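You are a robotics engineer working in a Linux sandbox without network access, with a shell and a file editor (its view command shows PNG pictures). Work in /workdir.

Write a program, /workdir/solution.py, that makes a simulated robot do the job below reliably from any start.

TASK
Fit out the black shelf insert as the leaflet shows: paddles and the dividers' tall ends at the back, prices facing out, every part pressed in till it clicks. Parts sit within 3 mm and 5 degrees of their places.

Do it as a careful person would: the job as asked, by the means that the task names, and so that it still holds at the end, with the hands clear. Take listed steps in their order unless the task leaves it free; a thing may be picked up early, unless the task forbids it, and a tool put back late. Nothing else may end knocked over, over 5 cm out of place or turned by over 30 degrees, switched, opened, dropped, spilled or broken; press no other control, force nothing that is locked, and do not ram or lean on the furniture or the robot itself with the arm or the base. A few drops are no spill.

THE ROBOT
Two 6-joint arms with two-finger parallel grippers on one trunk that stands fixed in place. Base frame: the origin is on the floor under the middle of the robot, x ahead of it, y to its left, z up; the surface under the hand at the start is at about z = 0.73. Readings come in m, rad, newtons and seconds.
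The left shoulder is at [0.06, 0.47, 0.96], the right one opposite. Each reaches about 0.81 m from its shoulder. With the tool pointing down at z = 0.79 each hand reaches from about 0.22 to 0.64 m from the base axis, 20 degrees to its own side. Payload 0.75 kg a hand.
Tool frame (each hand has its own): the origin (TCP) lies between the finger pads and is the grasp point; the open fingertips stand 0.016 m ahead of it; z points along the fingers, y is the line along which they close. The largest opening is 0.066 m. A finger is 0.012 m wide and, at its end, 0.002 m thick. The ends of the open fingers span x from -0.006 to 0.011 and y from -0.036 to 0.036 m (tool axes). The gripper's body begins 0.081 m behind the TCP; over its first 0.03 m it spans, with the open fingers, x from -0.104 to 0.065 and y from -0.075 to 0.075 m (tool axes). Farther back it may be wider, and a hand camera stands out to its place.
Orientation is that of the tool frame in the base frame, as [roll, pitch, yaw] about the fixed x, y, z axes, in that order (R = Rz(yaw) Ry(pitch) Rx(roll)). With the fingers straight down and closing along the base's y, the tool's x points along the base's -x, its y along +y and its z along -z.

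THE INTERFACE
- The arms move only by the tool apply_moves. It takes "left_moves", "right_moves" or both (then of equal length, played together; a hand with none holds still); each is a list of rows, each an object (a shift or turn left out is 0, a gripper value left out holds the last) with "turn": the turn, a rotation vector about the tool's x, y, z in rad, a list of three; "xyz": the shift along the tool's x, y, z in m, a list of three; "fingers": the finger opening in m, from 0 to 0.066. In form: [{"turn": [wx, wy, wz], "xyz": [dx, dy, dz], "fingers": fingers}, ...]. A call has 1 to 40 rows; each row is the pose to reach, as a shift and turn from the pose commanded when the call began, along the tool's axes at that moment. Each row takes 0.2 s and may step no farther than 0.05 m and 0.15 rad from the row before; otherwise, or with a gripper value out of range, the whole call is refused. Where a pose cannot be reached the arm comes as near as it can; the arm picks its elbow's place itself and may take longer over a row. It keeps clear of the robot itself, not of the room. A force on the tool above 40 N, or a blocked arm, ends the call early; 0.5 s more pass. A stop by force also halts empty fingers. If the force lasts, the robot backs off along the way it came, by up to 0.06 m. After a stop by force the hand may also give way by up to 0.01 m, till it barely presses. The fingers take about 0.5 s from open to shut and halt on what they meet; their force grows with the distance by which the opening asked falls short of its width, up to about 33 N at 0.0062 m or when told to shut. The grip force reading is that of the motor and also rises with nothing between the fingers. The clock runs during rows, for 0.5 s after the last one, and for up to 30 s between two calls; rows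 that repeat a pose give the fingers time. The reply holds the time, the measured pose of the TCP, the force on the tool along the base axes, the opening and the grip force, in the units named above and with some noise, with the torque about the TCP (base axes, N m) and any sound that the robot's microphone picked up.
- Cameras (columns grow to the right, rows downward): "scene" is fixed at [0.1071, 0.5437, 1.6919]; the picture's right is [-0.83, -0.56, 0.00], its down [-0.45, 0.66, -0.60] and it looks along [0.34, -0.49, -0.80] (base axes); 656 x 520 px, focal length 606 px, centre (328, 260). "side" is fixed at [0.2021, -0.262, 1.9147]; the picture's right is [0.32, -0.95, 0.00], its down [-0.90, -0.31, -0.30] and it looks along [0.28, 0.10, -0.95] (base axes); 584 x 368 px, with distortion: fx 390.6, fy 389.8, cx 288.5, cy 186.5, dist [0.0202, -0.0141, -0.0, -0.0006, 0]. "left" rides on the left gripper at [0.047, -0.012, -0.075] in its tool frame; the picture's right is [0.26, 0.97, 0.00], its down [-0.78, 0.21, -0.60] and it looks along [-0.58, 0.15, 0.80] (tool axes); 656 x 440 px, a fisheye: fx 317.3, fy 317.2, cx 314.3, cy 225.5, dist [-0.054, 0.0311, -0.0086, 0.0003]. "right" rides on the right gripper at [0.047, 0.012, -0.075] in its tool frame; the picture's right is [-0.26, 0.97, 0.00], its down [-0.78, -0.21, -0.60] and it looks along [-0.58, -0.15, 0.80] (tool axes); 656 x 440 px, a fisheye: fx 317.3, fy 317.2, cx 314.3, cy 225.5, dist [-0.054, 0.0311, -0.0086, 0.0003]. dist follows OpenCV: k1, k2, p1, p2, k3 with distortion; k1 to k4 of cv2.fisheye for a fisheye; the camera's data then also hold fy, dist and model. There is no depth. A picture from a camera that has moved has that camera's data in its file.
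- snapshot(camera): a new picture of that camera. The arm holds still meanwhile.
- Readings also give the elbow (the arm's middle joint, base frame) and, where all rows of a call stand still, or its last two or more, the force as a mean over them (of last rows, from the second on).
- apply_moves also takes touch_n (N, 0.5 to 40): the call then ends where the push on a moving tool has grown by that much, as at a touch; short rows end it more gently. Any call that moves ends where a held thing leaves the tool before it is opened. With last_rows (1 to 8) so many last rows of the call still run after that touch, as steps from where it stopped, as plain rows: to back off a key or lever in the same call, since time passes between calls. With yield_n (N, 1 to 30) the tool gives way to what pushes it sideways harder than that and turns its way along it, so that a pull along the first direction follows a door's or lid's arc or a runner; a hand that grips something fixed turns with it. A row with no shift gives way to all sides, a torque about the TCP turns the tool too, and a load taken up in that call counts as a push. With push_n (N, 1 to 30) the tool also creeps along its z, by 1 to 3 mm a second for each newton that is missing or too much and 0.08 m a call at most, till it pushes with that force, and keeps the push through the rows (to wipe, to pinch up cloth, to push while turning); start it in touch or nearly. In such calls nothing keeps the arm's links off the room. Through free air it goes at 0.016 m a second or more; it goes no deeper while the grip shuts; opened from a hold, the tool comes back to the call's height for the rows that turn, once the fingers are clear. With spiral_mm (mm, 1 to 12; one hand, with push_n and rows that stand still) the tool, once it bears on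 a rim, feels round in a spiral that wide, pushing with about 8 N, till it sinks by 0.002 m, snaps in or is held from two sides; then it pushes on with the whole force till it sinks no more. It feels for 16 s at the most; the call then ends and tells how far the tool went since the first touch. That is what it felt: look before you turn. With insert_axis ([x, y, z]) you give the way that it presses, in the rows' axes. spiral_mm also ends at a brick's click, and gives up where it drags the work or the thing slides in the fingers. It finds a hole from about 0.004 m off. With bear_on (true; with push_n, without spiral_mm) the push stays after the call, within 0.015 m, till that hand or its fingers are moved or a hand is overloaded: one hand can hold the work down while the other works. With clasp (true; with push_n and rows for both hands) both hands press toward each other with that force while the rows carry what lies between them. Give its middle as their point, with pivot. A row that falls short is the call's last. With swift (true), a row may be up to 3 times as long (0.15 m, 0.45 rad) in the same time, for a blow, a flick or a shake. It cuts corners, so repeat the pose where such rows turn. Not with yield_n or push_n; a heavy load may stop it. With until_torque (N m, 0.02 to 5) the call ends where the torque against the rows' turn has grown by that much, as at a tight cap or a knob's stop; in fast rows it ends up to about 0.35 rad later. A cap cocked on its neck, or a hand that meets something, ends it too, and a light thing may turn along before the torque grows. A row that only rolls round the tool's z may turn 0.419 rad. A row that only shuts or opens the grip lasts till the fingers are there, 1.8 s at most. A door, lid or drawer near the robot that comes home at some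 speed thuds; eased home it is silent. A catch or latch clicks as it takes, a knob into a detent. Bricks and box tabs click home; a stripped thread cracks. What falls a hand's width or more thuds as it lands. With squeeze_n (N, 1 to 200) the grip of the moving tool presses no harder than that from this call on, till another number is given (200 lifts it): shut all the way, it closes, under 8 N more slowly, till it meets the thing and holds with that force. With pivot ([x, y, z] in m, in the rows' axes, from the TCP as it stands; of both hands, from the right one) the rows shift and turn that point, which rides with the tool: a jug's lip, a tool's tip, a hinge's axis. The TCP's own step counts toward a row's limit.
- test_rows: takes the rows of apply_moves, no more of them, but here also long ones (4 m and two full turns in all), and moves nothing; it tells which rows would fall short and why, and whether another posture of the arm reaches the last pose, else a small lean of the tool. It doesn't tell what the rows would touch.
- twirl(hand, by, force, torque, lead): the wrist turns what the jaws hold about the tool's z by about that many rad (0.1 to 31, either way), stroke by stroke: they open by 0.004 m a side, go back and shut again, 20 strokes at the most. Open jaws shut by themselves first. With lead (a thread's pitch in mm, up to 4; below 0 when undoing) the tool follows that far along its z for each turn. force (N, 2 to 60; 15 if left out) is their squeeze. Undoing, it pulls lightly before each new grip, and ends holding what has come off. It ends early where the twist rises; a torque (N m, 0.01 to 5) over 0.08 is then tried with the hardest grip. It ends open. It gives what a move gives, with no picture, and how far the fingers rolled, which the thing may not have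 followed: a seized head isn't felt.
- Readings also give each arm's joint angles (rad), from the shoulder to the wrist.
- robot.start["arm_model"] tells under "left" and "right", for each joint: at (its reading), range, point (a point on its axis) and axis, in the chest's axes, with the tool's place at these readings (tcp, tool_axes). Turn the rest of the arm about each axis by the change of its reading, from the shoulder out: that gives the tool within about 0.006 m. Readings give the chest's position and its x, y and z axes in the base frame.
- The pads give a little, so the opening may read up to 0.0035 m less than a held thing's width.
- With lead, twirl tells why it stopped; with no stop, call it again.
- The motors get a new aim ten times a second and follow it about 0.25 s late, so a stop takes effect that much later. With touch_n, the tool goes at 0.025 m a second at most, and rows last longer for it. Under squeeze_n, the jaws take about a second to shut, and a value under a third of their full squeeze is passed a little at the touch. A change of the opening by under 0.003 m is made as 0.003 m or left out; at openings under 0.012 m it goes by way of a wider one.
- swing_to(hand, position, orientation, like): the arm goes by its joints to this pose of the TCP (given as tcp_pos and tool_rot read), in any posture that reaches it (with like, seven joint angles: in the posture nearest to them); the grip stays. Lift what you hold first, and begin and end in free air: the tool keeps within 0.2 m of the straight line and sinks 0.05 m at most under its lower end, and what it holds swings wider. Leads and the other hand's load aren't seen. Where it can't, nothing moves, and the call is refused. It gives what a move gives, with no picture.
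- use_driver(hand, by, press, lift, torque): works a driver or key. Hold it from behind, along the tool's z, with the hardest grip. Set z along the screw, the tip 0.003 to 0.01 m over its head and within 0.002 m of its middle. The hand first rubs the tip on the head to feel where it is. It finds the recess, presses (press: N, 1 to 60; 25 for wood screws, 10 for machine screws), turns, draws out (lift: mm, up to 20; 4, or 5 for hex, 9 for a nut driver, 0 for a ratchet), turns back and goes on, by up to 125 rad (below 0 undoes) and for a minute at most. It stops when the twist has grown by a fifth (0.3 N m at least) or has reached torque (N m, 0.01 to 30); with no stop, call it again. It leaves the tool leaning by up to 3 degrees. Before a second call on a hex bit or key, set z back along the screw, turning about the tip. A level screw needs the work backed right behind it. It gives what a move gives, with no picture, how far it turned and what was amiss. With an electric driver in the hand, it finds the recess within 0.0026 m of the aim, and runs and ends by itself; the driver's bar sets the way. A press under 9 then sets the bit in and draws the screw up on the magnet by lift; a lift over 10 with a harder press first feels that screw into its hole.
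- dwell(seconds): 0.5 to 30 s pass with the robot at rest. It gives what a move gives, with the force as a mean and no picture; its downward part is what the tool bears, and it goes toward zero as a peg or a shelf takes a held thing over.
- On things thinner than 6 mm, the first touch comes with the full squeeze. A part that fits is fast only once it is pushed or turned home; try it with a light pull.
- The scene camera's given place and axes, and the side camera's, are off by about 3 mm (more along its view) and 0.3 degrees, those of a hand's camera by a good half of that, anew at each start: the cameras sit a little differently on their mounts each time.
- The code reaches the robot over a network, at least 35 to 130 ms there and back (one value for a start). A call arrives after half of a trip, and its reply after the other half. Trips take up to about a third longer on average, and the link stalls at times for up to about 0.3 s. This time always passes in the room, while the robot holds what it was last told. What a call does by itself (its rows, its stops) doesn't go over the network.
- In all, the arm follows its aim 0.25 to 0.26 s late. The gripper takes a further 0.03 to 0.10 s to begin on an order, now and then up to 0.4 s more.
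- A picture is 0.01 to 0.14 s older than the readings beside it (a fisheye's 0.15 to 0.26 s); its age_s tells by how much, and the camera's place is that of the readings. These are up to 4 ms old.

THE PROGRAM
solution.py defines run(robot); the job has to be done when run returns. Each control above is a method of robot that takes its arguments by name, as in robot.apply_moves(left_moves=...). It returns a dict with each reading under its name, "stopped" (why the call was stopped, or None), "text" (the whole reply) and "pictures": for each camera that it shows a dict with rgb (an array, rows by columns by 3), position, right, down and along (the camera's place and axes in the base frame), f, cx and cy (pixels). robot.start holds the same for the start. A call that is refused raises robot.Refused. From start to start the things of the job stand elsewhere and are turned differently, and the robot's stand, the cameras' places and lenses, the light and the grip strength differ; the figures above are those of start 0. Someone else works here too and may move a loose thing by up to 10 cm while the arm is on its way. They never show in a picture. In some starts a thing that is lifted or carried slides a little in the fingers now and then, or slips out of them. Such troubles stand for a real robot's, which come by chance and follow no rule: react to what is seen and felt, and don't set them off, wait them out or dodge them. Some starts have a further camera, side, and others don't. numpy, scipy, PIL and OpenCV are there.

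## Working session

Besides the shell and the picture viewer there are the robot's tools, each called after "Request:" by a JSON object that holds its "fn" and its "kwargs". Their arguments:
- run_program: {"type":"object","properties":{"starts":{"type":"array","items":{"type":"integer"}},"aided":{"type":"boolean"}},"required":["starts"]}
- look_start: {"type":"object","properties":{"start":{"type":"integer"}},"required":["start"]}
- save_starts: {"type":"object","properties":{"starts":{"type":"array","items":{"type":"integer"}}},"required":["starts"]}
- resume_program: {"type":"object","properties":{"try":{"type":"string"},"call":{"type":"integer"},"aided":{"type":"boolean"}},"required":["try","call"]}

Start 0 reads:
clock: 0.0
left_tcp_pos: [0.3447, 0.2374, 0.9778]
left_tool_rot: [3.133, -0.009, 3.141]
left_ft_force: [0.1, -0.6, 0.4]
left_torque: [0.0, 0.04, -0.01]
left_finger_gap: 0.066
left_grasp_force: 0.0
left_joint angles: [0.686, 0.07, 0.0, 1.763, 0.0, 1.323, 0.684]
left_elbow: [0.1218, 0.4188, 1.2548]
right_tcp_pos: [0.2724, -0.1002, 1.0702]
right_tool_rot: [-3.131, -0.003, -3.142]
right_ft_force: [-0.1, 0.3, -1.3]
right_torque: [-0.02, 0.04, -0.04]
right_finger_gap: 0.066
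right_grasp_force: 0.0
right_joint angles: [1.051, 0.246, 0.0, 1.213, 0.0, 1.693, 1.049]
right_elbow: [0.1251, -0.3567, 1.237]
chest position: [0.0001, -0.0001, 0.9598]
chest axes: [[1.0, 0.0, 0.0], [0.0, 1.0, 0.0], [0.0, 0.0, 1.0]]
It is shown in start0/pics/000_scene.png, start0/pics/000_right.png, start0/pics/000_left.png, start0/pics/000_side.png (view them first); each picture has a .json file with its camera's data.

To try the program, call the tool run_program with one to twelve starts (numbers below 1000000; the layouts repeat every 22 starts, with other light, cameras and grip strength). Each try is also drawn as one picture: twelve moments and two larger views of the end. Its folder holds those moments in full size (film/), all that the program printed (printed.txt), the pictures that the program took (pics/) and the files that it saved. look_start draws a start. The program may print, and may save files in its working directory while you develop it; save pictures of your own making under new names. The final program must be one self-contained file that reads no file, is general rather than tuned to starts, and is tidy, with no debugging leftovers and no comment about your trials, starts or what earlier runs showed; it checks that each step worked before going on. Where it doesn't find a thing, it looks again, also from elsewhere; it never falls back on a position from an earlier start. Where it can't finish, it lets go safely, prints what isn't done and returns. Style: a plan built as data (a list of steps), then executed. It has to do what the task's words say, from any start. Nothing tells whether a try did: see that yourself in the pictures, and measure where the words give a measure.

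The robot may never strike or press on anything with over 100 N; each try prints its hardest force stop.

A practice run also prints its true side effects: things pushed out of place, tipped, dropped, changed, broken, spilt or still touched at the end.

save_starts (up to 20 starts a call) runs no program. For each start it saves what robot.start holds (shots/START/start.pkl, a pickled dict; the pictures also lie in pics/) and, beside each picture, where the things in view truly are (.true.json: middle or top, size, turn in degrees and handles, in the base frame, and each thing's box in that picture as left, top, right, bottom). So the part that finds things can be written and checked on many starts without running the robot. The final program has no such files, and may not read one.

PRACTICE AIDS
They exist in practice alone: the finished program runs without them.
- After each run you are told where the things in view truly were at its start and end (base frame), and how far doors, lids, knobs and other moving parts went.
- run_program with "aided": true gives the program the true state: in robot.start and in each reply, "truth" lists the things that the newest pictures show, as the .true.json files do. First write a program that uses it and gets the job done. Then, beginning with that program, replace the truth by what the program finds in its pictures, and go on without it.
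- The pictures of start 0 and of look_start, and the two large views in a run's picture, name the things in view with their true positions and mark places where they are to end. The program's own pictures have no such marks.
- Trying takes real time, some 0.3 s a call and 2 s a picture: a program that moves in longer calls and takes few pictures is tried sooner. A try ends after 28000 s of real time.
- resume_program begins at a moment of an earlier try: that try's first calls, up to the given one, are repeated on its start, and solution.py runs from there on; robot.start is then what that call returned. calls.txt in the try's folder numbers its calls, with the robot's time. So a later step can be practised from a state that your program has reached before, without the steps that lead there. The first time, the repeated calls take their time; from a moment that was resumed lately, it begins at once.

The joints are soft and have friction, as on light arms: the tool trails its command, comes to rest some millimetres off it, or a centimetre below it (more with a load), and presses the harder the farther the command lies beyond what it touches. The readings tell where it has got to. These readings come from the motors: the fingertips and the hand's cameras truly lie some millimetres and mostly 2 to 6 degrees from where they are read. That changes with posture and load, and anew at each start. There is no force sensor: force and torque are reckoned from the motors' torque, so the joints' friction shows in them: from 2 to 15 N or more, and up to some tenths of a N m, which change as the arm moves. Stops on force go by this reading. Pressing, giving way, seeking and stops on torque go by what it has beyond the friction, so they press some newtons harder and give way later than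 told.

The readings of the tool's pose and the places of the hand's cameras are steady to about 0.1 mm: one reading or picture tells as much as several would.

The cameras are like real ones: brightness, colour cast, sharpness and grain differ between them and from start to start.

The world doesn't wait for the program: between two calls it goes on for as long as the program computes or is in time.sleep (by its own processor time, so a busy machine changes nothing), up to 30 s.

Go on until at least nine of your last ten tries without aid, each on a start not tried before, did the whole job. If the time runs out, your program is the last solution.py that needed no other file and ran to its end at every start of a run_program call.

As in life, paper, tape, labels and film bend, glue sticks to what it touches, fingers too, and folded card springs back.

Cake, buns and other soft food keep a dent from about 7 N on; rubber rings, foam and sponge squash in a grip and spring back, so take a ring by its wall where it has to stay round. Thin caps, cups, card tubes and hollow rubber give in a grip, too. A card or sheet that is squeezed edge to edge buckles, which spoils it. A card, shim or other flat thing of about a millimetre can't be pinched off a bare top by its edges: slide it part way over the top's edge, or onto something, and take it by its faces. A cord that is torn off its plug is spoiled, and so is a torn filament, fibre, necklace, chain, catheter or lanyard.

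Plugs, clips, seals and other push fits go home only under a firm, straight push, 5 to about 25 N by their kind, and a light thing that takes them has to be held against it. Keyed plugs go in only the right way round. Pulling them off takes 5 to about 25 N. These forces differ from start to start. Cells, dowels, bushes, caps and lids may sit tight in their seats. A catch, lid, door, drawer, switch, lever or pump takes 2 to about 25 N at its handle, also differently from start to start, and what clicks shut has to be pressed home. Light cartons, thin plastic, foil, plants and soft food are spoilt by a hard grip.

```bash
cd /workdir; ls -laR . | head -50; cat start0/pics/*.json | head -200; nproc; free -g; python3 -c "import cv2, numpy, scipy; print(cv2.__version__, numpy.__version__, scipy.__version__)"; pip list 2>/dev/null
```

```text
.:
total 16
drwxr-xr-x  4 agent agent 4096 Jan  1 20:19 .
drwxr-xr-x 22 root  root  4096 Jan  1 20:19 ..
drwxr-xr-x  2 agent agent 4096 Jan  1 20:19 pics
drwxr-xr-x  3 agent agent 4096 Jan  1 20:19 start0

./pics:
total 8
drwxr-xr-x 2 agent agent 4096 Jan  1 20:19 .
drwxr-xr-x 4 agent agent 4096 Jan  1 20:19 ..

./start0:
total 12
drwxr-xr-x 3 agent agent 4096 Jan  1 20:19 .
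drwxr-xr-x 4 agent agent 4096 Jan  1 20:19 ..
drwxr-xr-x 2 agent agent 4096 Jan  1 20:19 pics

./start0/pics:
total 1704
drwxr-xr-x 2 agent agent   4096 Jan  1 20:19 .
drwxr-xr-x 3 agent agent   4096 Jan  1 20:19 ..
-rw-r--r-- 1 agent agent    271 Jan  1  1970 000_left.json
-rw-r--r-- 1 agent agent 423561 Jan  1  1970 000_left.png
-rw-r--r-- 1 agent agent    277 Jan  1  1970 000_right.json
-rw-r--r-- 1 agent agent 385466 Jan  1  1970 000_right.png
-rw-r--r-- 1 agent agent    198 Jan  1  1970 000_scene.json
-rw-r--r-- 1 agent agent 553111 Jan  1  1970 000_scene.png
-rw-r--r-- 1 agent agent    275 Jan  1  1970 000_side.json
-rw-r--r-- 1 agent agent 345041 Jan  1  1970 000_side.png
{"position": [0.2981, 0.224, 1.0535], "right": [-0.2546, 0.967, 0.0098], "down": [0.781, 0.1997, 0.5917], "along": [0.5702, 0.1584, -0.8061], "f": 317.3, "cx": 314.3, "cy": 225.5, "fy": 317.2, "dist": [-0.054, 0.0311, -0.0086, 0.0003], "model": "fisheye", "age_s": 0.235}{"position": [0.2259, -0.0871, 1.1439], "right": [0.2566, 0.9664, -0.0113], "down": [0.7776, -0.1996, 0.5962], "along": [0.5739, -0.1618, -0.8028], "f": 317.3, "cx": 314.3, "cy": 225.5, "fy": 317.2, "dist": [-0.054, 0.0311, -0.0086, 0.0003], "model": "fisheye", "age_s": 0.211}{"position": [0.1071, 0.5437, 1.6919], "right": [-0.8254, -0.5646, 0.0], "down": [-0.4533, 0.6626, -0.5962], "along": [0.3366, -0.4921, -0.8028], "f": 605.8, "cx": 328.0, "cy": 260.0, "age_s": 0.11}{"position": [0.2021, -0.262, 1.9147], "right": [0.3248, -0.9458, 0.0], "down": [-0.9031, -0.3101, -0.2972], "along": [0.2811, 0.0965, -0.9548], "f": 390.6, "cx": 288.5, "cy": 186.5, "fy": 389.8, "dist": [0.0202, -0.0141, -0.0, -0.0006, 0], "model": "radial", "age_s": 0.113}2
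               total        used        free      shared  buff/cache   available
Mem:               3           0           3           0           0           3
Swap:              0           0           0
4.12.0 2.3.5 1.16.1
```

View /workdir/start0/pics/000_scene.png

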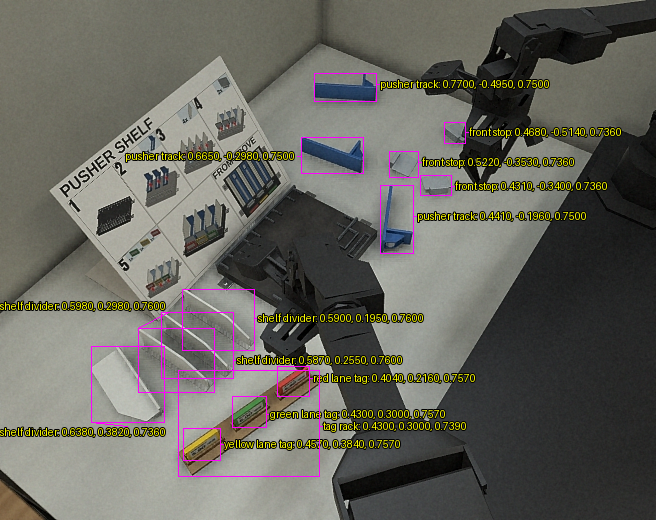

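View /workdir/start0/pics/000_right.png

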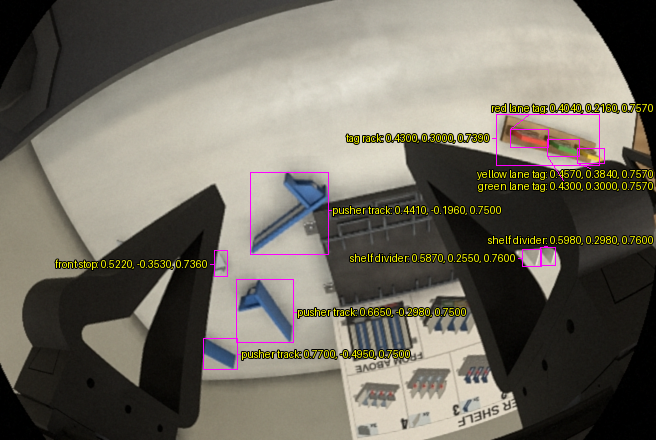

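View /workdir/start0/pics/000_left.png

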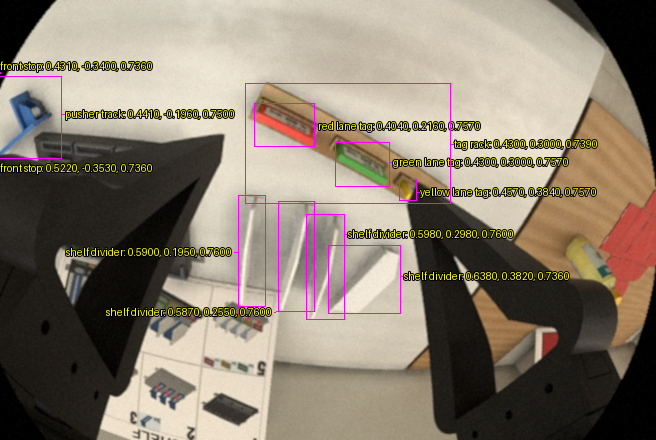

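View /workdir/start0/pics/000_side.png

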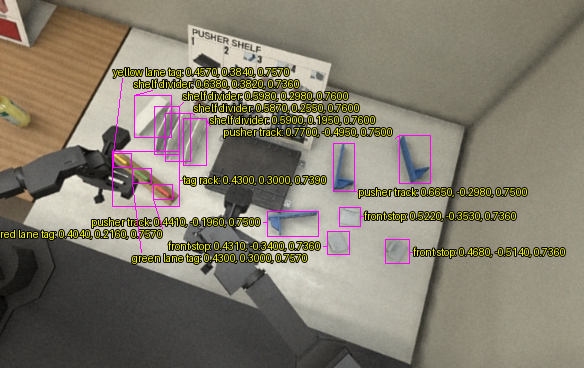

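Request:
{"fn": "save_starts", "kwargs": {"starts": [0,1,2,3,4,5,6,7,8,9,10,11,12,13,14,15,16,17,18,19]}}

```text
shots/0: start.pkl, pics/000_scene.true.json, pics/000_right.true.json, pics/000_left.true.json, pics/000_side.true.json
shots/1: start.pkl, pics/000_scene.true.json, pics/000_right.true.json, pics/000_left.true.json, pics/000_side.true.json
shots/2: start.pkl, pics/000_scene.true.json, pics/000_right.true.json, pics/000_left.true.json, pics/000_side.true.json
shots/3: start.pkl, pics/000_scene.true.json, pics/000_right.true.json, pics/000_left.true.json, pics/000_side.true.json
shots/4: start.pkl, pics/000_scene.true.json, pics/000_right.true.json, pics/000_left.true.json, pics/000_side.true.json
shots/5: start.pkl, pics/000_scene.true.json, pics/000_right.true.json, pics/000_left.true.json, pics/000_side.true.json
shots/6: start.pkl, pics/000_scene.true.json, pics/000_right.true.json, pics/000_left.true.json, pics/000_side.true.json
shots/7: start.pkl, pics/000_scene.true.json, pics/000_right.true.json, pics/000_left.true.json, pics/000_side.true.json
shots/8: start.pkl, pics/000_scene.true.json, pics/000_right.true.json, pics/000_left.true.json, pics/000_side.true.json
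shots/9: start.pkl, pics/000_scene.true.json, pics/000_right.true.json, pics/000_left.true.json, pics/000_side.true.json
shots/10: start.pkl, pics/000_scene.true.json, pics/000_right.true.json, pics/000_left.true.json, pics/000_side.true.json
shots/11: start.pkl, pics/000_scene.true.json, pics/000_right.true.json, pics/000_left.true.json, pics/000_side.true.json
shots/12: start.pkl, pics/000_scene.true.json, pics/000_right.true.json, pics/000_left.true.json, pics/000_side.true.json
shots/13: start.pkl, pics/000_scene.true.json, pics/000_right.true.json, pics/000_left.true.json, pics/000_side.true.json
shots/14: start.pkl, pics/000_scene.true.json, pics/000_right.true.json, pics/000_left.true.json, pics/000_side.true.json
shots/15: start.pkl, pics/000_scene.true.json, pics/000_right.true.json, pics/000_left.true.json, pics/000_side.true.json
shots/16: start.pkl, pics/000_scene.true.json, pics/000_right.true.json, pics/000_left.true.json, pics/000_side.true.json
shots/17: start.pkl, pics/000_scene.true.json, pics/000_right.true.json, pics/000_left.true.json, pics/000_side.true.json
shots/18: start.pkl, pics/000_scene.true.json, pics/000_right.true.json, pics/000_left.true.json, pics/000_side.true.json
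shots/19: start.pkl, pics/000_scene.true.json, pics/000_right.true.json, pics/000_left.true.json, pics/000_side.true.json
```

Request:
{"fn": "look_start", "kwargs": {"start": 1}}

```text
clock: 0.0
left_tcp_pos: [0.3621, 0.2103, 1.0196]
left_tool_rot: [3.133, -0.007, 3.14]
left_ft_force: [-0.2, 0.2, -0.2]
left_torque: [0.0, 0.05, -0.01]
left_finger_gap: 0.0659
left_grasp_force: 0.1
left_joint angles: [0.71, 0.143, 0.0, 1.524, -0.002, 1.485, 0.709]
left_elbow: [0.1369, 0.403, 1.248]
right_tcp_pos: [0.2845, -0.0569, 1.071]
right_tool_rot: [-3.131, -0.007, -3.138]
right_ft_force: [0.0, -1.1, 0.2]
right_torque: [0.0, 0.02, 0.01]
right_finger_gap: 0.0659
right_grasp_force: 0.0
right_joint angles: [1.073, 0.431, 0.0, 0.929, 0.002, 1.796, 1.07]
right_elbow: [0.1462, -0.312, 1.2081]
chest position: [0.0, -0.0001, 0.9601]
chest axes: [[1.0, 0.0, 0.0], [0.0, 1.0, 0.0], [0.0, 0.0, 1.0]]
pictures: runs/002_start1/pics/000_scene.png, runs/002_start1/pics/000_right.png, runs/002_start1/pics/000_left.png, runs/002_start1/pics/000_side.png
```

```bash
cd /workdir; ls shots/0 shots/0/pics; cat shots/0/pics/000_scene.true.json; echo; python3 -c "
import pickle
d=pickle.load(open('shots/0/start.pkl','rb'))
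for k,v in d.items():
    if k!='pictures': print(k,':',v)
for c,p in d['pictures'].items(): print(c,{k:(v if k!='rgb' else v.shape) for k,v in p.items()})
"
```

```text
shots/0:
pics
start.pkl

shots/0/pics:
000_left.json
000_left.png
000_left.true.json
000_right.json
000_right.png
000_right.true.json
000_scene.json
000_scene.png
000_scene.true.json
000_side.json
000_side.png
000_side.true.json
{"time_s": 0.0, "things": [{"name": "pusher track", "centre": [0.441, -0.196, 0.75], "size": [0.04, 0.15, 0.058], "yaw": -155.0, "tilt": 91, "foot_top_z": [0.729, 0.77], "box": [380, 185, 413, 253]}, {"name": "pusher track", "centre": [0.665, -0.298, 0.75], "size": [0.04, 0.15, 0.058], "yaw": -83.0, "tilt": 91, "foot_top_z": [0.729, 0.77], "box": [301, 137, 363, 173]}, {"name": "pusher track", "centre": [0.77, -0.495, 0.75], "size": [0.04, 0.15, 0.058], "yaw": -61.0, "tilt": 91, "foot_top_z": [0.729, 0.77], "box": [314, 73, 376, 101]}, {"name": "shelf divider", "centre": [0.59, 0.195, 0.76], "size": [0.02, 0.15, 0.06], "yaw": -90.0, "tilt": 0, "foot_top_z": [0.73, 0.79], "box": [182, 289, 254, 350]}, {"name": "shelf divider", "centre": [0.587, 0.255, 0.76], "size": [0.02, 0.15, 0.06], "yaw": -92.0, "tilt": 0, "foot_top_z": [0.73, 0.79], "box": [161, 312, 233, 378]}, {"name": "shelf divider", "centre": [0.598, 0.298, 0.76], "size": [0.02, 0.15, 0.06], "yaw": -89.0, "tilt": 0, "foot_top_z": [0.73, 0.79], "box": [138, 328, 214, 392]}, {"name": "shelf divider", "centre": [0.638, 0.382, 0.736], "size": [0.02, 0.15, 0.06], "yaw": 74.0, "tilt": 98, "foot_top_z": [0.722, 0.75], "box": [91, 346, 164, 422]}, {"name": "front stop", "centre": [0.522, -0.353, 0.736], "size": [0.058, 0.017, 0.052], "yaw": -83.0, "tilt": 99, "foot_top_z": [0.724, 0.748], "box": [389, 151, 418, 177]}, {"name":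 "front stop", "centre": [0.468, -0.514, 0.736], "size": [0.058, 0.017, 0.052], "yaw": -18.0, "tilt": 99, "foot_top_z": [0.724, 0.748], "box": [444, 122, 465, 143]}, {"name": "front stop", "centre": [0.431, -0.34, 0.736], "size": [0.058, 0.017, 0.052], "yaw": 42.0, "tilt": 99, "foot_top_z": [0.724, 0.748], "box": [420, 175, 451, 195]}, {"name": "red lane tag", "centre": [0.404, 0.216, 0.757], "size": [0.058, 0.007, 0.038], "yaw": -107.0, "tilt": 0, "foot_top_z": [0.738, 0.776], "box": [277, 366, 309, 396]}, {"name": "yellow lane tag", "centre": [0.457, 0.384, 0.757], "size": [0.058, 0.007, 0.038], "yaw": -107.0, "tilt": 0, "foot_top_z": [0.738, 0.776], "box": [183, 428, 220, 460]}, {"name": "green lane tag", "centre": [0.43, 0.3, 0.757], "size": [0.058, 0.007, 0.038], "yaw": -107.0, "tilt": 0, "foot_top_z": [0.738, 0.776], "box": [232, 396, 266, 427]}, {"name": "tag rack", "centre": [0.43, 0.3, 0.739], "size": [0.25, 0.044, 0.018], "yaw": -107.0, "tilt": 0, "foot_top_z": [0.73, 0.748], "box": [178, 370, 319, 476]}]}
stopped : None
text : clock: 0.0
left_tcp_pos: [0.3447, 0.2374, 0.9778]
left_tool_rot: [3.133, -0.009, 3.141]
left_ft_force: [0.1, -0.6, 0.4]
left_torque: [0.0, 0.04, -0.01]
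left_finger_gap: 0.066
left_grasp_force: 0.0
left_joint angles: [0.686, 0.07, 0.0, 1.763, 0.0, 1.323, 0.684]
left_elbow: [0.1218, 0.4188, 1.2548]
right_tcp_pos: [0.2724, -0.1002, 1.0702]
right_tool_rot: [-3.131, -0.003, -3.142]
right_ft_force: [-0.1, 0.3, -1.3]
right_torque: [-0.02, 0.04, -0.04]
right_finger_gap: 0.066
right_grasp_force: 0.0
right_joint angles: [1.051, 0.246, 0.0, 1.213, 0.0, 1.693, 1.049]
right_elbow: [0.1251, -0.3567, 1.237]
chest position: [0.0001, -0.0001, 0.9598]
chest axes: [[1.0, 0.0, 0.0], [0.0, 1.0, 0.0], [0.0, 0.0, 1.0]]
clock : 0.0
left_tcp_pos : [0.3447, 0.2374, 0.9778]
left_tool_rot : [3.133, -0.009, 3.141]
left_ft_force : [0.1, -0.6, 0.4]
left_torque : [0.0, 0.04, -0.01]
left_finger_gap : 0.066
left_grasp_force : 0.0
left_joint angles : [0.686, 0.07, 0.0, 1.763, 0.0, 1.323, 0.684]
left_elbow : [0.1218, 0.4188, 1.2548]
right_tcp_pos : [0.2724, -0.1002, 1.0702]
right_tool_rot : [-3.131, -0.003, -3.142]
right_ft_force : [-0.1, 0.3, -1.3]
right_torque : [-0.02, 0.04, -0.04]
right_finger_gap : 0.066
right_grasp_force : 0.0
right_joint angles : [1.051, 0.246, 0.0, 1.213, 0.0, 1.693, 1.049]
right_elbow : [0.1251, -0.3567, 1.237]
chest position : [0.0001, -0.0001, 0.9598]
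chest axes : [[1.0, 0.0, 0.0], [0.0, 1.0, 0.0], [0.0, 0.0, 1.0]]
arm_model : {'left': {'at': [0.68557, 0.07034, 0.0, 1.76243, -0.00035, 1.32209, 0.68452], 'range': [[-3.05433, 3.05433], [-1.81514, 1.22173], [0.0, 0.0], [0.03491, 3.10669], [-3.05433, 3.05433], [-1.8326, 2.19911], [-3.05433, 3.05433]], 'point': [[0.06, 0.47, -0.048], [0.06, 0.47, 0.0], [0.06, 0.47, 0.0], [0.1223, 0.419, 0.2951], [0.2719, 0.2967, 0.2433], [0.3466, 0.2356, 0.2174], [0.3456, 0.2365, 0.1126]], 'axis': [[0.0, 0.0, -1.0], [0.6331, 0.7741, 0.0], [0.0, 0.0, 0.0], [0.6331, 0.7741, 0.0], [-0.7477, 0.6115, 0.259], [0.6331, 0.7741, 0.0003], [0.0101, -0.0086, 0.9999]], 'slides': [False, False, False, False, False, False, False], 'tcp': [0.3447, 0.2373, 0.0177], 'tool_axes': [[-1.0, 0.0003, 0.0093], [0.0004, 1.0, 0.0086], [-0.0093, 0.0086, -0.9999]]}, 'right': {'at': [1.04999, 0.24557, 0.0, 1.21388, -0.0007, 1.69349, 1.04824], 'range': [[-3.05433, 3.05433], [-1.81514, 1.22173], [0.0, 0.0], [0.03491, 3.10669], [-3.05433, 3.05433], [-1.8326, 2.19911], [-3.05433, 3.05433]], 'point': [[0.06, -0.47, -0.0481], [0.06, -0.47, 0.0], [0.06, -0.47, 0.0], [0.125, -0.3567, 0.2765], [0.2239, -0.1843, 0.2988], [0.2734, -0.0981, 0.3099], [0.2729, -0.0991, 0.2052]], 'axis': [[0.0, 0.0, 1.0], [-0.8674, 0.4976, 0.0], [0.0, 0.0, 0.0], [-0.8674, 0.4976, 0.0], [0.4946, 0.862, 0.1113], [-0.8673, 0.4977, -0.0007], [-0.0049, -0.01, -0.9999]], 'slides': [False, False, False, False, False, False, False], 'tcp': [0.2725, -0.1, 0.1102], 'tool_axes': [[-1.0, -0.0008, 0.0041], [-0.0008, 1.0, -0.01], [-0.0041, -0.01, -0.9999]]}}
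scene {'position': array([0.1071, 0.5437, 1.6919]), 'right': array([-0.8254, -0.5646,  0.    ]), 'down': array([-0.4533,  0.6626, -0.5962]), 'along': array([ 0.3366, -0.4921, -0.8028]), 'f': 605.8, 'cx': 328.0, 'cy': 260.0, 'age_s': 0.11, 'rgb': (520, 656, 3)}
right {'position': array([ 0.2259, -0.0871,  1.1439]), 'right': array([ 0.2566,  0.9664, -0.0113]), 'down': array([ 0.7776, -0.1996,  0.5962]), 'along': array([ 0.5739, -0.1618, -0.8028]), 'f': 317.3, 'cx': 314.3, 'cy': 225.5, 'fy': 317.2, 'dist': array([-0.054 ,  0.0311, -0.0086,  0.0003]), 'model': 'fisheye', 'age_s': 0.211, 'rgb': (440, 656, 3)}
left {'position': array([0.2981, 0.224 , 1.0535]), 'right': array([-0.2546,  0.967 ,  0.0098]), 'down': array([0.781 , 0.1997, 0.5917]), 'along': array([ 0.5702,  0.1584, -0.8061]), 'f': 317.3, 'cx': 314.3, 'cy': 225.5, 'fy': 317.2, 'dist': array([-0.054 ,  0.0311, -0.0086,  0.0003]), 'model': 'fisheye', 'age_s': 0.235, 'rgb': (440, 656, 3)}
side {'position': array([ 0.2021, -0.262 ,  1.9147]), 'right': array([ 0.3248, -0.9458,  0.    ]), 'down': array([-0.9031, -0.3101, -0.2972]), 'along': array([ 0.2811,  0.0965, -0.9548]), 'f': 390.6, 'cx': 288.5, 'cy': 186.5, 'fy': 389.8, 'dist': array([ 0.0202, -0.0141, -0.    , -0.0006,  0.    ]), 'model': 'radial', 'age_s': 0.113, 'rgb': (368, 584, 3)}
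```

Request:
{"fn": "save_starts", "kwargs": {"starts": [20,21,22,23,24,25]}}

```text
shots/20: start.pkl, pics/000_scene.true.json, pics/000_right.true.json, pics/000_left.true.json, pics/000_side.true.json
shots/21: start.pkl, pics/000_scene.true.json, pics/000_right.true.json, pics/000_left.true.json, pics/000_side.true.json
shots/22: start.pkl, pics/000_scene.true.json, pics/000_right.true.json, pics/000_left.true.json, pics/000_side.true.json
shots/23: start.pkl, pics/000_scene.true.json, pics/000_right.true.json, pics/000_left.true.json, pics/000_side.true.json
shots/24: start.pkl, pics/000_scene.true.json, pics/000_right.true.json, pics/000_left.true.json, pics/000_side.true.json
shots/25: start.pkl, pics/000_scene.true.json, pics/000_right.true.json, pics/000_left.true.json, pics/000_side.true.json
```

View /workdir/runs/002_start1/pics/000_scene.png

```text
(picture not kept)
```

```bash
cd /workdir; mkdir -p dev; cat > dev/tab.py <<'E'
import json,glob,pickle
for s in range(26):
    seen={}
    for c in ['scene','side','left','right']:
        try: t=json.load(open(f'shots/{s}/pics/000_{c}.true.json'))
        except: continue
        for th in t['things']:
            seen[(th['name'],tuple(th['centre']))]=th
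    d=pickle.load(open(f'shots/{s}/start.pkl','rb'))
    print('== start',s,d['pictures']['scene']['position'],d['pictures']['scene']['f'],list(d['pictures']), d['pictures'].get('side',{}).get('position'), d['left_tcp_pos'], d['right_tcp_pos'],d['arm_model']['left']['point'][1], d['chest position'])
    for k in sorted(seen):
        th=seen[k]
        print('   ',th['name'],th['centre'],th['size'],th['yaw'],th['tilt'],th['foot_top_z'], {a:b for a,b in th.items() if a not in ('name','centre','size','yaw','tilt','foot_top_z','box')} or '')
E
python3 dev/tab.py | cut -c1-220 | head -200
```

```text
== start 0 [0.1071 0.5437 1.6919] 605.8 ['scene', 'right', 'left', 'side'] [ 0.2021 -0.262   1.9147] [0.3447, 0.2374, 0.9778] [0.2724, -0.1002, 1.0702] [0.06, 0.47, 0.0] [0.0001, -0.0001, 0.9598]
    front stop [0.431, -0.34, 0.736] [0.058, 0.017, 0.052] 42.0 99 [0.724, 0.748] 
    front stop [0.468, -0.514, 0.736] [0.058, 0.017, 0.052] -18.0 99 [0.724, 0.748] 
    front stop [0.522, -0.353, 0.736] [0.058, 0.017, 0.052] -83.0 99 [0.724, 0.748] 
    green lane tag [0.43, 0.3, 0.757] [0.058, 0.007, 0.038] -107.0 0 [0.738, 0.776] 
    pusher track [0.441, -0.196, 0.75] [0.04, 0.15, 0.058] -155.0 91 [0.729, 0.77] 
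    pusher track [0.665, -0.298, 0.75] [0.04, 0.15, 0.058] -83.0 91 [0.729, 0.77] 
    pusher track [0.77, -0.495, 0.75] [0.04, 0.15, 0.058] -61.0 91 [0.729, 0.77] 
    red lane tag [0.404, 0.216, 0.757] [0.058, 0.007, 0.038] -107.0 0 [0.738, 0.776] 
    shelf divider [0.587, 0.255, 0.76] [0.02, 0.15, 0.06] -92.0 0 [0.73, 0.79] 
    shelf divider [0.59, 0.195, 0.76] [0.02, 0.15, 0.06] -90.0 0 [0.73, 0.79] 
    shelf divider [0.598, 0.298, 0.76] [0.02, 0.15, 0.06] -89.0 0 [0.73, 0.79] 
    shelf divider [0.638, 0.382, 0.736] [0.02, 0.15, 0.06] 74.0 98 [0.722, 0.75] 
    tag rack [0.43, 0.3, 0.739] [0.25, 0.044, 0.018] -107.0 0 [0.73, 0.748] 
    yellow lane tag [0.457, 0.384, 0.757] [0.058, 0.007, 0.038] -107.0 0 [0.738, 0.776] 
== start 1 [0.5602 0.6051 1.7118] 460.7 ['scene', 'right', 'left', 'side'] [ 0.1993 -0.2403  1.8595] [0.3621, 0.2103, 1.0196] [0.2845, -0.0569, 1.071] [0.06, 0.47, 0.0] [0.0, -0.0001, 0.9601]
    front stop [0.423, 0.039, 0.736] [0.058, 0.017, 0.052] 90.0 99 [0.724, 0.748] 
    front stop [0.43, -0.291, 0.736] [0.058, 0.017, 0.052] -66.0 99 [0.724, 0.748] 
    front stop [0.637, -0.423, 0.736] [0.058, 0.017, 0.052] 55.0 99 [0.724, 0.748] 
    green lane tag [0.435, 0.268, 0.757] [0.058, 0.007, 0.038] -92.0 0 [0.738, 0.776] 
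    pusher track [0.377, -0.449, 0.75] [0.04, 0.15, 0.058] 169.0 91 [0.729, 0.77] 
    pusher track [0.539, -0.216, 0.759] [0.04, 0.15, 0.058] -88.0 0 [0.73, 0.788] 
    pusher track [0.562, -0.338, 0.75] [0.04, 0.15, 0.058] -88.0 91 [0.729, 0.77] 
    red lane tag [0.432, 0.18, 0.757] [0.058, 0.007, 0.038] -92.0 0 [0.738, 0.776] 
    shelf divider [0.553, 0.307, 0.76] [0.02, 0.15, 0.06] -99.0 0 [0.73, 0.79] 
    shelf divider [0.59, 0.25, 0.76] [0.02, 0.15, 0.06] -90.0 0 [0.73, 0.79] 
    shelf divider [0.612, 0.441, 0.736] [0.02, 0.15, 0.06] -151.0 98 [0.722, 0.75] 
    shelf divider [0.64, 0.167, 0.738] [0.02, 0.15, 0.06] -119.0 94 [0.726, 0.75] 
    tag rack [0.435, 0.268, 0.739] [0.25, 0.044, 0.018] -92.0 0 [0.73, 0.748] 
    yellow lane tag [0.439, 0.356, 0.757] [0.058, 0.007, 0.038] -92.0 0 [0.738, 0.776] 
== start 2 [0.7991 0.6368 1.61  ] 482.5 ['scene', 'right', 'left', 'side'] [ 2.2170e-01 -9.0000e-04  1.8911e+00] [0.4425, 0.2688, 1.0059] [0.2803, -0.0732, 1.0776] [0.06, 0.47, 0.0] [0.0002, -0.0, 0.9599]
    front stop [0.418, -0.293, 0.736] [0.058, 0.017, 0.052] 172.0 99 [0.724, 0.748] 
    front stop [0.512, -0.368, 0.736] [0.058, 0.017, 0.052] 17.0 99 [0.724, 0.748] 
    front stop [0.668, -0.18, 0.737] [0.058, 0.017, 0.052] 161.0 93 [0.728, 0.747] 
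    green lane tag [0.428, 0.32, 0.757] [0.058, 0.007, 0.038] -83.0 0 [0.738, 0.776] 
    pusher track [0.514, -0.507, 0.75] [0.04, 0.15, 0.058] 58.0 91 [0.729, 0.77] 
    pusher track [0.609, -0.269, 0.759] [0.04, 0.15, 0.058] -106.0 0 [0.73, 0.788] 
    pusher track [0.759, -0.437, 0.75] [0.04, 0.15, 0.058] 96.0 91 [0.729, 0.77] 
    red lane tag [0.439, 0.233, 0.757] [0.058, 0.007, 0.038] -83.0 0 [0.738, 0.776] 
    shelf divider [0.583, 0.323, 0.76] [0.02, 0.15, 0.06] -96.0 0 [0.73, 0.79] 
    shelf divider [0.619, 0.157, 0.76] [0.02, 0.15, 0.06] -91.0 0 [0.73, 0.79] 
    shelf divider [0.628, 0.266, 0.76] [0.02, 0.15, 0.06] -92.0 0 [0.73, 0.79] 
    shelf divider [0.661, 0.425, 0.736] [0.02, 0.15, 0.06] -62.0 98 [0.722, 0.75] 
    tag rack [0.428, 0.32, 0.739] [0.25, 0.044, 0.018] -83.0 0 [0.73, 0.748] 
    yellow lane tag [0.416, 0.407, 0.757] [0.058, 0.007, 0.038] -83.0 0 [0.738, 0.776] 
== start 3 [ 0.0404 -0.4613  1.7011] 462.1 ['scene', 'right', 'left', 'side'] [ 0.6928 -0.1582  1.9123] [0.4079, 0.2576, 1.0198] [0.3331, -0.1204, 0.9898] [0.06, 0.47, 0.0] [-0.0002, 0.0001, 0.9601]
    front stop [0.404, -0.169, 0.736] [0.058, 0.017, 0.052] -32.0 99 [0.724, 0.748] 
    front stop [0.41, -0.346, 0.736] [0.058, 0.017, 0.052] 138.0 99 [0.724, 0.748] 
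    front stop [0.451, -0.461, 0.736] [0.058, 0.017, 0.052] 69.0 99 [0.724, 0.748] 
    green lane tag [0.428, 0.316, 0.757] [0.058, 0.007, 0.038] -101.0 0 [0.738, 0.776] 
    pusher track [0.552, -0.305, 0.75] [0.04, 0.15, 0.058] -83.0 91 [0.729, 0.77] 
    pusher track [0.573, -0.222, 0.759] [0.04, 0.15, 0.058] -86.0 0 [0.73, 0.788] 
    pusher track [0.727, -0.332, 0.75] [0.04, 0.15, 0.058] 73.0 91 [0.729, 0.77] 
    red lane tag [0.412, 0.23, 0.757] [0.058, 0.007, 0.038] -101.0 0 [0.738, 0.776] 
    shelf divider [0.584, 0.249, 0.76] [0.02, 0.15, 0.06] -86.0 0 [0.73, 0.79] 
    shelf divider [0.608, 0.196, 0.76] [0.02, 0.15, 0.06] -92.0 0 [0.73, 0.79] 
    shelf divider [0.621, 0.461, 0.736] [0.02, 0.15, 0.06] 15.0 98 [0.722, 0.75] 
    shelf divider [0.627, 0.328, 0.76] [0.02, 0.15, 0.06] -88.0 0 [0.73, 0.79] 
    tag rack [0.428, 0.316, 0.739] [0.25, 0.044, 0.018] -101.0 0 [0.73, 0.748] 
    yellow lane tag [0.445, 0.403, 0.757] [0.058, 0.007, 0.038] -101.0 0 [0.738, 0.776] 
== start 4 [0.0338 0.6713 2.0297] 714.3 ['scene', 'right', 'left', 'side'] [ 0.4977 -0.3105  1.9108] [0.3673, 0.2004, 0.9724] [0.3251, -0.1395, 1.0209] [0.06, 0.47, 0.0] [-0.0003, -0.0001, 0.9602]
    front stop [0.55, -0.194, 0.756] [0.058, 0.017, 0.052] 110.0 0 [0.73, 0.782] 
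    front stop [0.569, -0.405, 0.736] [0.058, 0.017, 0.052] -37.0 99 [0.724, 0.748] 
    front stop [0.626, -0.232, 0.736] [0.058, 0.017, 0.052] -147.0 99 [0.724, 0.748] 
    green lane tag [0.444, 0.29, 0.757] [0.058, 0.007, 0.038] -91.0 0 [0.738, 0.776] 
    pusher track [0.421, -0.274, 0.75] [0.04, 0.15, 0.058] 175.0 91 [0.729, 0.77] 
    pusher track [0.57, -0.522, 0.75] [0.04, 0.15, 0.058] -79.0 91 [0.729, 0.77] 
    pusher track [0.716, -0.377, 0.75] [0.04, 0.15, 0.058] -19.0 91 [0.729, 0.77] 
    red lane tag [0.443, 0.202, 0.757] [0.058, 0.007, 0.038] -91.0 0 [0.738, 0.776] 
    shelf divider [0.578, 0.256, 0.76] [0.02, 0.15, 0.06] -98.0 0 [0.73, 0.79] 
    shelf divider [0.582, 0.157, 0.736] [0.02, 0.15, 0.06] -73.0 98 [0.722, 0.75] 
    shelf divider [0.59, 0.305, 0.76] [0.02, 0.15, 0.06] -90.0 0 [0.73, 0.79] 
    shelf divider [0.617, 0.439, 0.736] [0.02, 0.15, 0.06] 146.0 98 [0.722, 0.75] 
    tag rack [0.444, 0.29, 0.739] [0.25, 0.044, 0.018] -91.0 0 [0.73, 0.748] 
    yellow lane tag [0.445, 0.378, 0.757] [0.058, 0.007, 0.038] -91.0 0 [0.738, 0.776] 
== start 5 [0.1766 0.84   1.4129] 686.4 ['scene', 'right', 'left', 'side'] [ 0.6131 -0.1181  1.9484] [0.3937, 0.2663, 1.0582] [0.334, -0.118, 0.9985] [0.06, 0.47, 0.0] [0.0003, 0.0, 0.96]
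    front stop [0.388, -0.368, 0.736] [0.058, 0.017, 0.052] -14.0 99 [0.724, 0.748] 
    front stop [0.423, -0.204, 0.736] [0.058, 0.017, 0.052] -172.0 99 [0.724, 0.748] 
    front stop [0.502, -0.395, 0.736] [0.058, 0.017, 0.052] -140.0 99 [0.724, 0.748] 
    green lane tag [0.439, 0.261, 0.757] [0.058, 0.007, 0.038] -93.0 0 [0.738, 0.776] 
    pusher track [0.438, -0.493, 0.75] [0.04, 0.15, 0.058] -89.0 91 [0.729, 0.77] 
    pusher track [0.624, -0.22, 0.75] [0.04, 0.15, 0.058] 129.0 91 [0.729, 0.77] 
    pusher track [0.658, -0.475, 0.75] [0.04, 0.15, 0.058] -44.0 91 [0.729, 0.77] 
    red lane tag [0.435, 0.173, 0.757] [0.058, 0.007, 0.038] -93.0 0 [0.738, 0.776] 
    shelf divider [0.544, 0.439, 0.736] [0.02, 0.15, 0.06] -88.0 98 [0.722, 0.75] 
    shelf divider [0.575, 0.156, 0.76] [0.02, 0.15, 0.06] -89.0 0 [0.73, 0.79] 
    shelf divider [0.643, 0.334, 0.736] [0.02, 0.15, 0.06] 89.0 98 [0.722, 0.75] 
    shelf divider [0.663, 0.249, 0.736] [0.02, 0.15, 0.06] -87.0 98 [0.722, 0.75] 
    tag rack [0.439, 0.261, 0.739] [0.25, 0.044, 0.018] -93.0 0 [0.73, 0.748] 
    yellow lane tag [0.443, 0.349, 0.757] [0.058, 0.007, 0.038] -93.0 0 [0.738, 0.776] 
== start 6 [0.696  0.7264 1.4382] 491.8 ['scene', 'right', 'left', 'side'] [ 0.2623 -0.1347  1.8805] [0.3874, 0.1585, 0.9753] [0.3367, -0.1096, 0.9762] [0.06, 0.47, 0.0] [-0.0001, 0.0, 0.9598]
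    front stop [0.391, -0.523, 0.736] [0.058, 0.017, 0.052] 2.0 99 [0.724, 0.748] 
    front stop [0.428, -0.151, 0.736] [0.058, 0.017, 0.052] -61.0 99 [0.724, 0.748] 
    front stop [0.697, -0.355, 0.736] [0.058, 0.017, 0.052] 121.0 99 [0.724, 0.748] 
    green lane tag [0.433, 0.265, 0.757] [0.058, 0.007, 0.038] -107.0 0 [0.738, 0.776] 
    pusher track [0.409, -0.302, 0.75] [0.04, 0.15, 0.058] 122.0 91 [0.729, 0.77] 
    pusher track [0.567, -0.316, 0.75] [0.04, 0.15, 0.058] 113.0 91 [0.729, 0.77] 
    pusher track [0.594, -0.221, 0.75] [0.04, 0.15, 0.058] -133.0 91 [0.729, 0.77] 
    red lane tag [0.406, 0.181, 0.757] [0.058, 0.007, 0.038] -107.0 0 [0.738, 0.776] 
    shelf divider [0.59, 0.25, 0.76] [0.02, 0.15, 0.06] -90.0 0 [0.73, 0.79] 
    shelf divider [0.591, 0.293, 0.76] [0.02, 0.15, 0.06] -86.0 0 [0.73, 0.79] 
    shelf divider [0.592, 0.385, 0.736] [0.02, 0.15, 0.06] -87.0 98 [0.722, 0.75] 
    shelf divider [0.605, 0.194, 0.736] [0.02, 0.15, 0.06] -84.0 98 [0.722, 0.75] 
    tag rack [0.433, 0.265, 0.739] [0.25, 0.044, 0.018] -107.0 0 [0.73, 0.748] 
    yellow lane tag [0.459, 0.349, 0.757] [0.058, 0.007, 0.038] -107.0 0 [0.738, 0.776] 
== start 7 [0.1309 0.7865 1.4277] 699.3 ['scene', 'right', 'left', 'side'] [ 0.1075 -0.2322  2.2091] [0.3576, 0.217, 1.0571] [0.3967, -0.1313, 0.9693] [0.06, 0.47, 0.0] [-0.0, -0.0001, 0.96]
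    front stop [0.441, -0.355, 0.736] [0.058, 0.017, 0.052] -7.0 99 [0.724, 0.748] 
    front stop [0.443, -0.503, 0.736] [0.058, 0.017, 0.052] -88.0 99 [0.724, 0.748] 
    front stop [0.582, -0.451, 0.736] [0.058, 0.017, 0.052] -159.0 99 [0.724, 0.748] 
    green lane tag [0.414, 0.194, 0.757] [0.058, 0.007, 0.038] -98.0 0 [0.738, 0.776] 
    pusher track [0.389, -0.195, 0.75] [0.04, 0.15, 0.058] -140.0 91 [0.729, 0.77] 
    pusher track [0.585, -0.271, 0.75] [0.04, 0.15, 0.058] -127.0 91 [0.729, 0.77] 
    pusher track [0.589, -0.378, 0.759] [0.04, 0.15, 0.058] -86.0 0 [0.73, 0.788] 
    red lane tag [0.401, 0.107, 0.757] [0.058, 0.007, 0.038] -98.0 0 [0.738, 0.776] 
    shelf divider [0.58, 0.178, 0.76] [0.02, 0.15, 0.06] -106.0 0 [0.73, 0.79] 
    shelf divider [0.608, 0.294, 0.76] [0.02, 0.15, 0.06] -95.0 0 [0.73, 0.79] 
    shelf divider [0.612, 0.244, 0.76] [0.02, 0.15, 0.06] -88.0 0 [0.73, 0.79] 
    shelf divider [0.613, 0.419, 0.736] [0.02, 0.15, 0.06] 42.0 98 [0.722, 0.75] 
    tag rack [0.414, 0.194, 0.739] [0.25, 0.044, 0.018] -98.0 0 [0.73, 0.748] 
    yellow lane tag [0.426, 0.281, 0.757] [0.058, 0.007, 0.038] -98.0 0 [0.738, 0.776] 
== start 8 [0.1572 1.1474 1.5837] 714.3 ['scene', 'right', 'left', 'side'] [ 0.634  -0.1207  1.9189] [0.3631, 0.2084, 1.0259] [0.3261, -0.1364, 1.005] [0.06, 0.47, 0.0] [-0.0, -0.0, 0.9599]
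    front stop [0.577, -0.503, 0.736] [0.058, 0.017, 0.052] 165.0 99 [0.724, 0.748] 
    front stop [0.716, -0.444, 0.736] [0.058, 0.017, 0.052] 72.0 99 [0.724, 0.748] 
    front stop [0.73, -0.324, 0.736] [0.058, 0.017, 0.052] -66.0 99 [0.724, 0.748] 
    green lane tag [0.413, 0.25, 0.757] [0.058, 0.007, 0.038] -99.0 0 [0.738, 0.776] 
    pusher track [0.312, -0.477, 0.75] [0.04, 0.15, 0.058] -24.0 91 [0.729, 0.77] 
    pusher track [0.377, -0.271, 0.75] [0.04, 0.15, 0.058] 145.0 91 [0.729, 0.77] 
    pusher track [0.541, -0.255, 0.75] [0.04, 0.15, 0.058] 160.0 91 [0.729, 0.77] 
    red lane tag [0.399, 0.163, 0.757] [0.058, 0.007, 0.038] -99.0 0 [0.738, 0.776] 
    shelf divider [0.558, 0.178, 0.736] [0.02, 0.15, 0.06] 100.0 98 [0.722, 0.75] 
    shelf divider [0.57, 0.45, 0.736] [0.02, 0.15, 0.06] 171.0 98 [0.722, 0.75] 
    shelf divider [0.61, 0.304, 0.76] [0.02, 0.15, 0.06] -99.0 0 [0.73, 0.79] 
    shelf divider [0.621, 0.248, 0.76] [0.02, 0.15, 0.06] -91.0 0 [0.73, 0.79] 
    tag rack [0.413, 0.25, 0.739] [0.25, 0.044, 0.018] -99.0 0 [0.73, 0.748] 
    yellow lane tag [0.426, 0.337, 0.757] [0.058, 0.007, 0.038] -99.0 0 [0.738, 0.776] 
== start 9 [0.7275 0.7057 1.518 ] 505.2 ['scene', 'right', 'left', 'side'] [ 0.2656 -0.2108  1.8037] [0.4437, 0.2741, 0.999] [0.2794, -0.0762, 1.0503] [0.06, 0.47, 0.0] [-0.0001, 0.0, 0.9601]
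    front stop [0.442, -0.438, 0.736] [0.058, 0.017, 0.052] -51.0 99 [0.724, 0.748] 
    front stop [0.543, -0.206, 0.736] [0.058, 0.017, 0.052] -138.0 99 [0.724, 0.748] 
    front stop [0.687, -0.171, 0.736] [0.058, 0.017, 0.052] 113.0 99 [0.724, 0.748] 
    green lane tag [0.426, 0.31, 0.757] [0.058, 0.007, 0.038] -71.0 0 [0.738, 0.776] 
    pusher track [0.523, -0.316, 0.75] [0.04, 0.15, 0.058] 94.0 91 [0.729, 0.77] 
    pusher track [0.68, -0.412, 0.75] [0.04, 0.15, 0.058] 85.0 91 [0.729, 0.77] 
    pusher track [0.737, -0.305, 0.75] [0.04, 0.15, 0.058] 100.0 91 [0.729, 0.77] 
    red lane tag [0.454, 0.227, 0.757] [0.058, 0.007, 0.038] -71.0 0 [0.738, 0.776] 
    shelf divider [0.584, 0.259, 0.76] [0.02, 0.15, 0.06] -93.0 0 [0.73, 0.79] 
    shelf divider [0.605, 0.171, 0.736] [0.02, 0.15, 0.06] 113.0 98 [0.722, 0.75] 
    shelf divider [0.613, 0.308, 0.76] [0.02, 0.15, 0.06] -83.0 0 [0.73, 0.79] 
    shelf divider [0.643, 0.412, 0.736] [0.02, 0.15, 0.06] -98.0 98 [0.722, 0.75] 
    tag rack [0.426, 0.31, 0.739] [0.25, 0.044, 0.018] -71.0 0 [0.73, 0.748] 
    yellow lane tag [0.398, 0.394, 0.757] [0.058, 0.007, 0.038] -71.0 0 [0.738, 0.776] 
== start 10 [0.2281 1.1356 1.6522] 697.7 ['scene', 'right', 'left', 'side'] [ 0.6929 -0.0734  1.9468] [0.3626, 0.2088, 1.0349] [0.2748, -0.0931, 1.0597] [0.06, 0.47, 0.0] [0.0, -0.0001, 0.9599]
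    front stop [0.404, 0.042, 0.736] [0.058, 0.017, 0.052] -67.0 99 [0.724, 0.748] 
    front stop [0.465, -0.474, 0.736] [0.058, 0.017, 0.052] -100.0 99 [0.724, 0.748] 
    front stop [0.74, -0.359, 0.736] [0.058, 0.017, 0.052] 97.0 99 [0.724, 0.748] 
    green lane tag [0.451, 0.276, 0.757] [0.058, 0.007, 0.038] -90.0 0 [0.738, 0.776] 
    pusher track [0.436, -0.274, 0.75] [0.04, 0.15, 0.058] 170.0 91 [0.729, 0.77] 
    pusher track [0.57, -0.231, 0.75] [0.04, 0.15, 0.058] -119.0 91 [0.729, 0.77] 
    pusher track [0.577, -0.509, 0.75] [0.04, 0.15, 0.058] 159.0 91 [0.729, 0.77] 
    red lane tag [0.451, 0.188, 0.757] [0.058, 0.007, 0.038] -90.0 0 [0.738, 0.776] 
    shelf divider [0.58, 0.184, 0.76] [0.02, 0.15, 0.06] -80.0 0 [0.73, 0.79] 
    shelf divider [0.603, 0.238, 0.76] [0.02, 0.15, 0.06] -91.0 0 [0.73, 0.79] 
    shelf divider [0.62, 0.471, 0.736] [0.02, 0.15, 0.06] 135.0 98 [0.722, 0.75] 
    shelf divider [0.706, 0.313, 0.736] [0.02, 0.15, 0.06] 98.0 98 [0.722, 0.75] 
    tag rack [0.451, 0.276, 0.739] [0.25, 0.044, 0.018] -90.0 0 [0.73, 0.748] 
    yellow lane tag [0.451, 0.364, 0.757] [0.058, 0.007, 0.038] -90.0 0 [0.738, 0.776] 
== start 11 [-0.3437  0.9792  2.2478] 714.3 ['scene', 'right', 'left', 'side'] [ 0.1173 -0.202   1.9355] [0.3538, 0.2241, 1.0148] [0.2839, -0.0579, 1.0536] [0.06, 0.47, 0.0] [-0.0001, 0.0, 0.9598]
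    front stop [0.379, -0.456, 0.736] [0.058, 0.017, 0.052] 37.0 99 [0.724, 0.748] 
    front stop [0.538, -0.296, 0.736] [0.058, 0.017, 0.052] -59.0 99 [0.724, 0.748] 
    front stop [0.643, -0.324, 0.736] [0.058, 0.017, 0.052] -153.0 99 [0.724, 0.748] 
    green lane tag [0.409, 0.317, 0.757] [0.058, 0.007, 0.038] -94.0 0 [0.738, 0.776] 
    pusher track [0.379, -0.29, 0.75] [0.04, 0.15, 0.058] -64.0 91 [0.729, 0.77] 
    pusher track [0.39, -0.129, 0.75] [0.04, 0.15, 0.058] 152.0 91 [0.729, 0.77] 
    pusher track [0.632, -0.503, 0.75] [0.04, 0.15, 0.058] 64.0 91 [0.729, 0.77] 
    red lane tag [0.402, 0.23, 0.757] [0.058, 0.007, 0.038] -94.0 0 [0.738, 0.776] 
    shelf divider [0.509, 0.227, 0.736] [0.02, 0.15, 0.06] -15.0 98 [0.722, 0.75] 
    shelf divider [0.61, 0.452, 0.736] [0.02, 0.15, 0.06] 24.0 98 [0.722, 0.75] 
    shelf divider [0.632, 0.313, 0.736] [0.02, 0.15, 0.06] 95.0 98 [0.722, 0.75] 
    shelf divider [0.68, 0.249, 0.76] [0.02, 0.15, 0.06] 95.0 0 [0.73, 0.79] 
    tag rack [0.409, 0.317, 0.739] [0.25, 0.044, 0.018] -94.0 0 [0.73, 0.748] 
    yellow lane tag [0.415, 0.405, 0.757] [0.058, 0.007, 0.038] -94.0 0 [0.738, 0.776] 
== start 12 [0.2089 0.6174 1.645 ] 495.6 ['scene', 'right', 'left', 'side'] [0.7408 0.0788 1.8907] [0.418, 0.2315, 0.9827] [0.3935, -0.1415, 0.9754] [0.06, 0.47, 0.0] [0.0, -0.0001, 0.9601]
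    front stop [0.443, -0.368, 0.736] [0.058, 0.017, 0.052] -149.0 99 [0.724, 0.748] 
    front stop [0.533, -0.388, 0.736] [0.058, 0.017, 0.052] -172.0 99 [0.724, 0.748] 
    front stop [0.753, -0.397, 0.736] [0.058, 0.017, 0.052] 59.0 99 [0.724, 0.748] 
    green lane tag [0.427, 0.245, 0.757] [0.058, 0.007, 0.038] -91.0 0 [0.738, 0.776] 
    pusher track [0.364, -0.167, 0.75] [0.04, 0.15, 0.058] -131.0 91 [0.729, 0.77] 
    pusher track [0.567, -0.222, 0.759] [0.04, 0.15, 0.058] -90.0 0 [0.73, 0.788] 
    pusher track [0.592, -0.307, 0.759] [0.04, 0.15, 0.058] -97.0 0 [0.73, 0.788] 
    red lane tag [0.424, 0.157, 0.757] [0.058, 0.007, 0.038] -91.0 0 [0.738, 0.776] 
    shelf divider [0.538, 0.44, 0.736] [0.02, 0.15, 0.06] 93.0 98 [0.722, 0.75] 
    shelf divider [0.586, 0.15, 0.738] [0.02, 0.15, 0.06] -130.0 98 [0.722, 0.754] 
    shelf divider [0.59, 0.25, 0.76] [0.02, 0.15, 0.06] -90.0 0 [0.73, 0.79] 
    shelf divider [0.602, 0.306, 0.736] [0.02, 0.15, 0.06] -92.0 98 [0.722, 0.75] 
    tag rack [0.427, 0.245, 0.739] [0.25, 0.044, 0.018] -91.0 0 [0.73, 0.748] 
    yellow lane tag [0.429, 0.333, 0.757] [0.058, 0.007, 0.038] -91.0 0 [0.738, 0.776] 
== start 13 [0.6999 0.7945 1.5483] 495.6 ['scene', 'right', 'left', 'side'] [-0.1039  1.0422  2.2133] [0.4051, 0.1989, 0.9887] [0.3286, -0.1329, 1.0424] [0.06, 0.47, 0.0] [-0.0003, 0.0001, 0.9601]
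    front stop [0.338, -0.142, 0.736] [0.058, 0.017, 0.052] -23.0 99 [0.724, 0.748] 
    front stop [0.406, 0.003, 0.736] [0.058, 0.017, 0.052] 131.0 99 [0.724, 0.748] 
    front stop [0.521, -0.388, 0.736] [0.058, 0.017, 0.052] -19.0 99 [0.724, 0.748] 
    green lane tag [0.412, 0.189, 0.757] [0.058, 0.007, 0.038] -86.0 0 [0.738, 0.776] Traceback (most recent call last):
  File "/workdir/dev/tab.py", line 13, in <module>
    print('   ',th['name'],th['centre'],th['size'],th['yaw'],th['tilt'],th['foot_top_z'], {a:b for a,b in th.items() if a not in ('name','centre','size','yaw','tilt','foot_top_z','box')} or '')
    ~~~~~^^^^^^^^^^^^^^^^^^^^^^^^^^^^^^^^^^^^^^^^^^^^^^^^^^^^^^^^^^^^^^^^^^^^^^^^^^^^^^^^^^^^^^^^^^^^^^^^^^^^^^^^^^^^^^^^^^^^^^^^^^^^^^^^^^^^^^^^^^^^^^^^^^^^^^^^^^^^^^^^^^^^^^^^^^^^^^^^^^^^^^^^
BrokenPipeError: [Errno 32] Broken pipe
```

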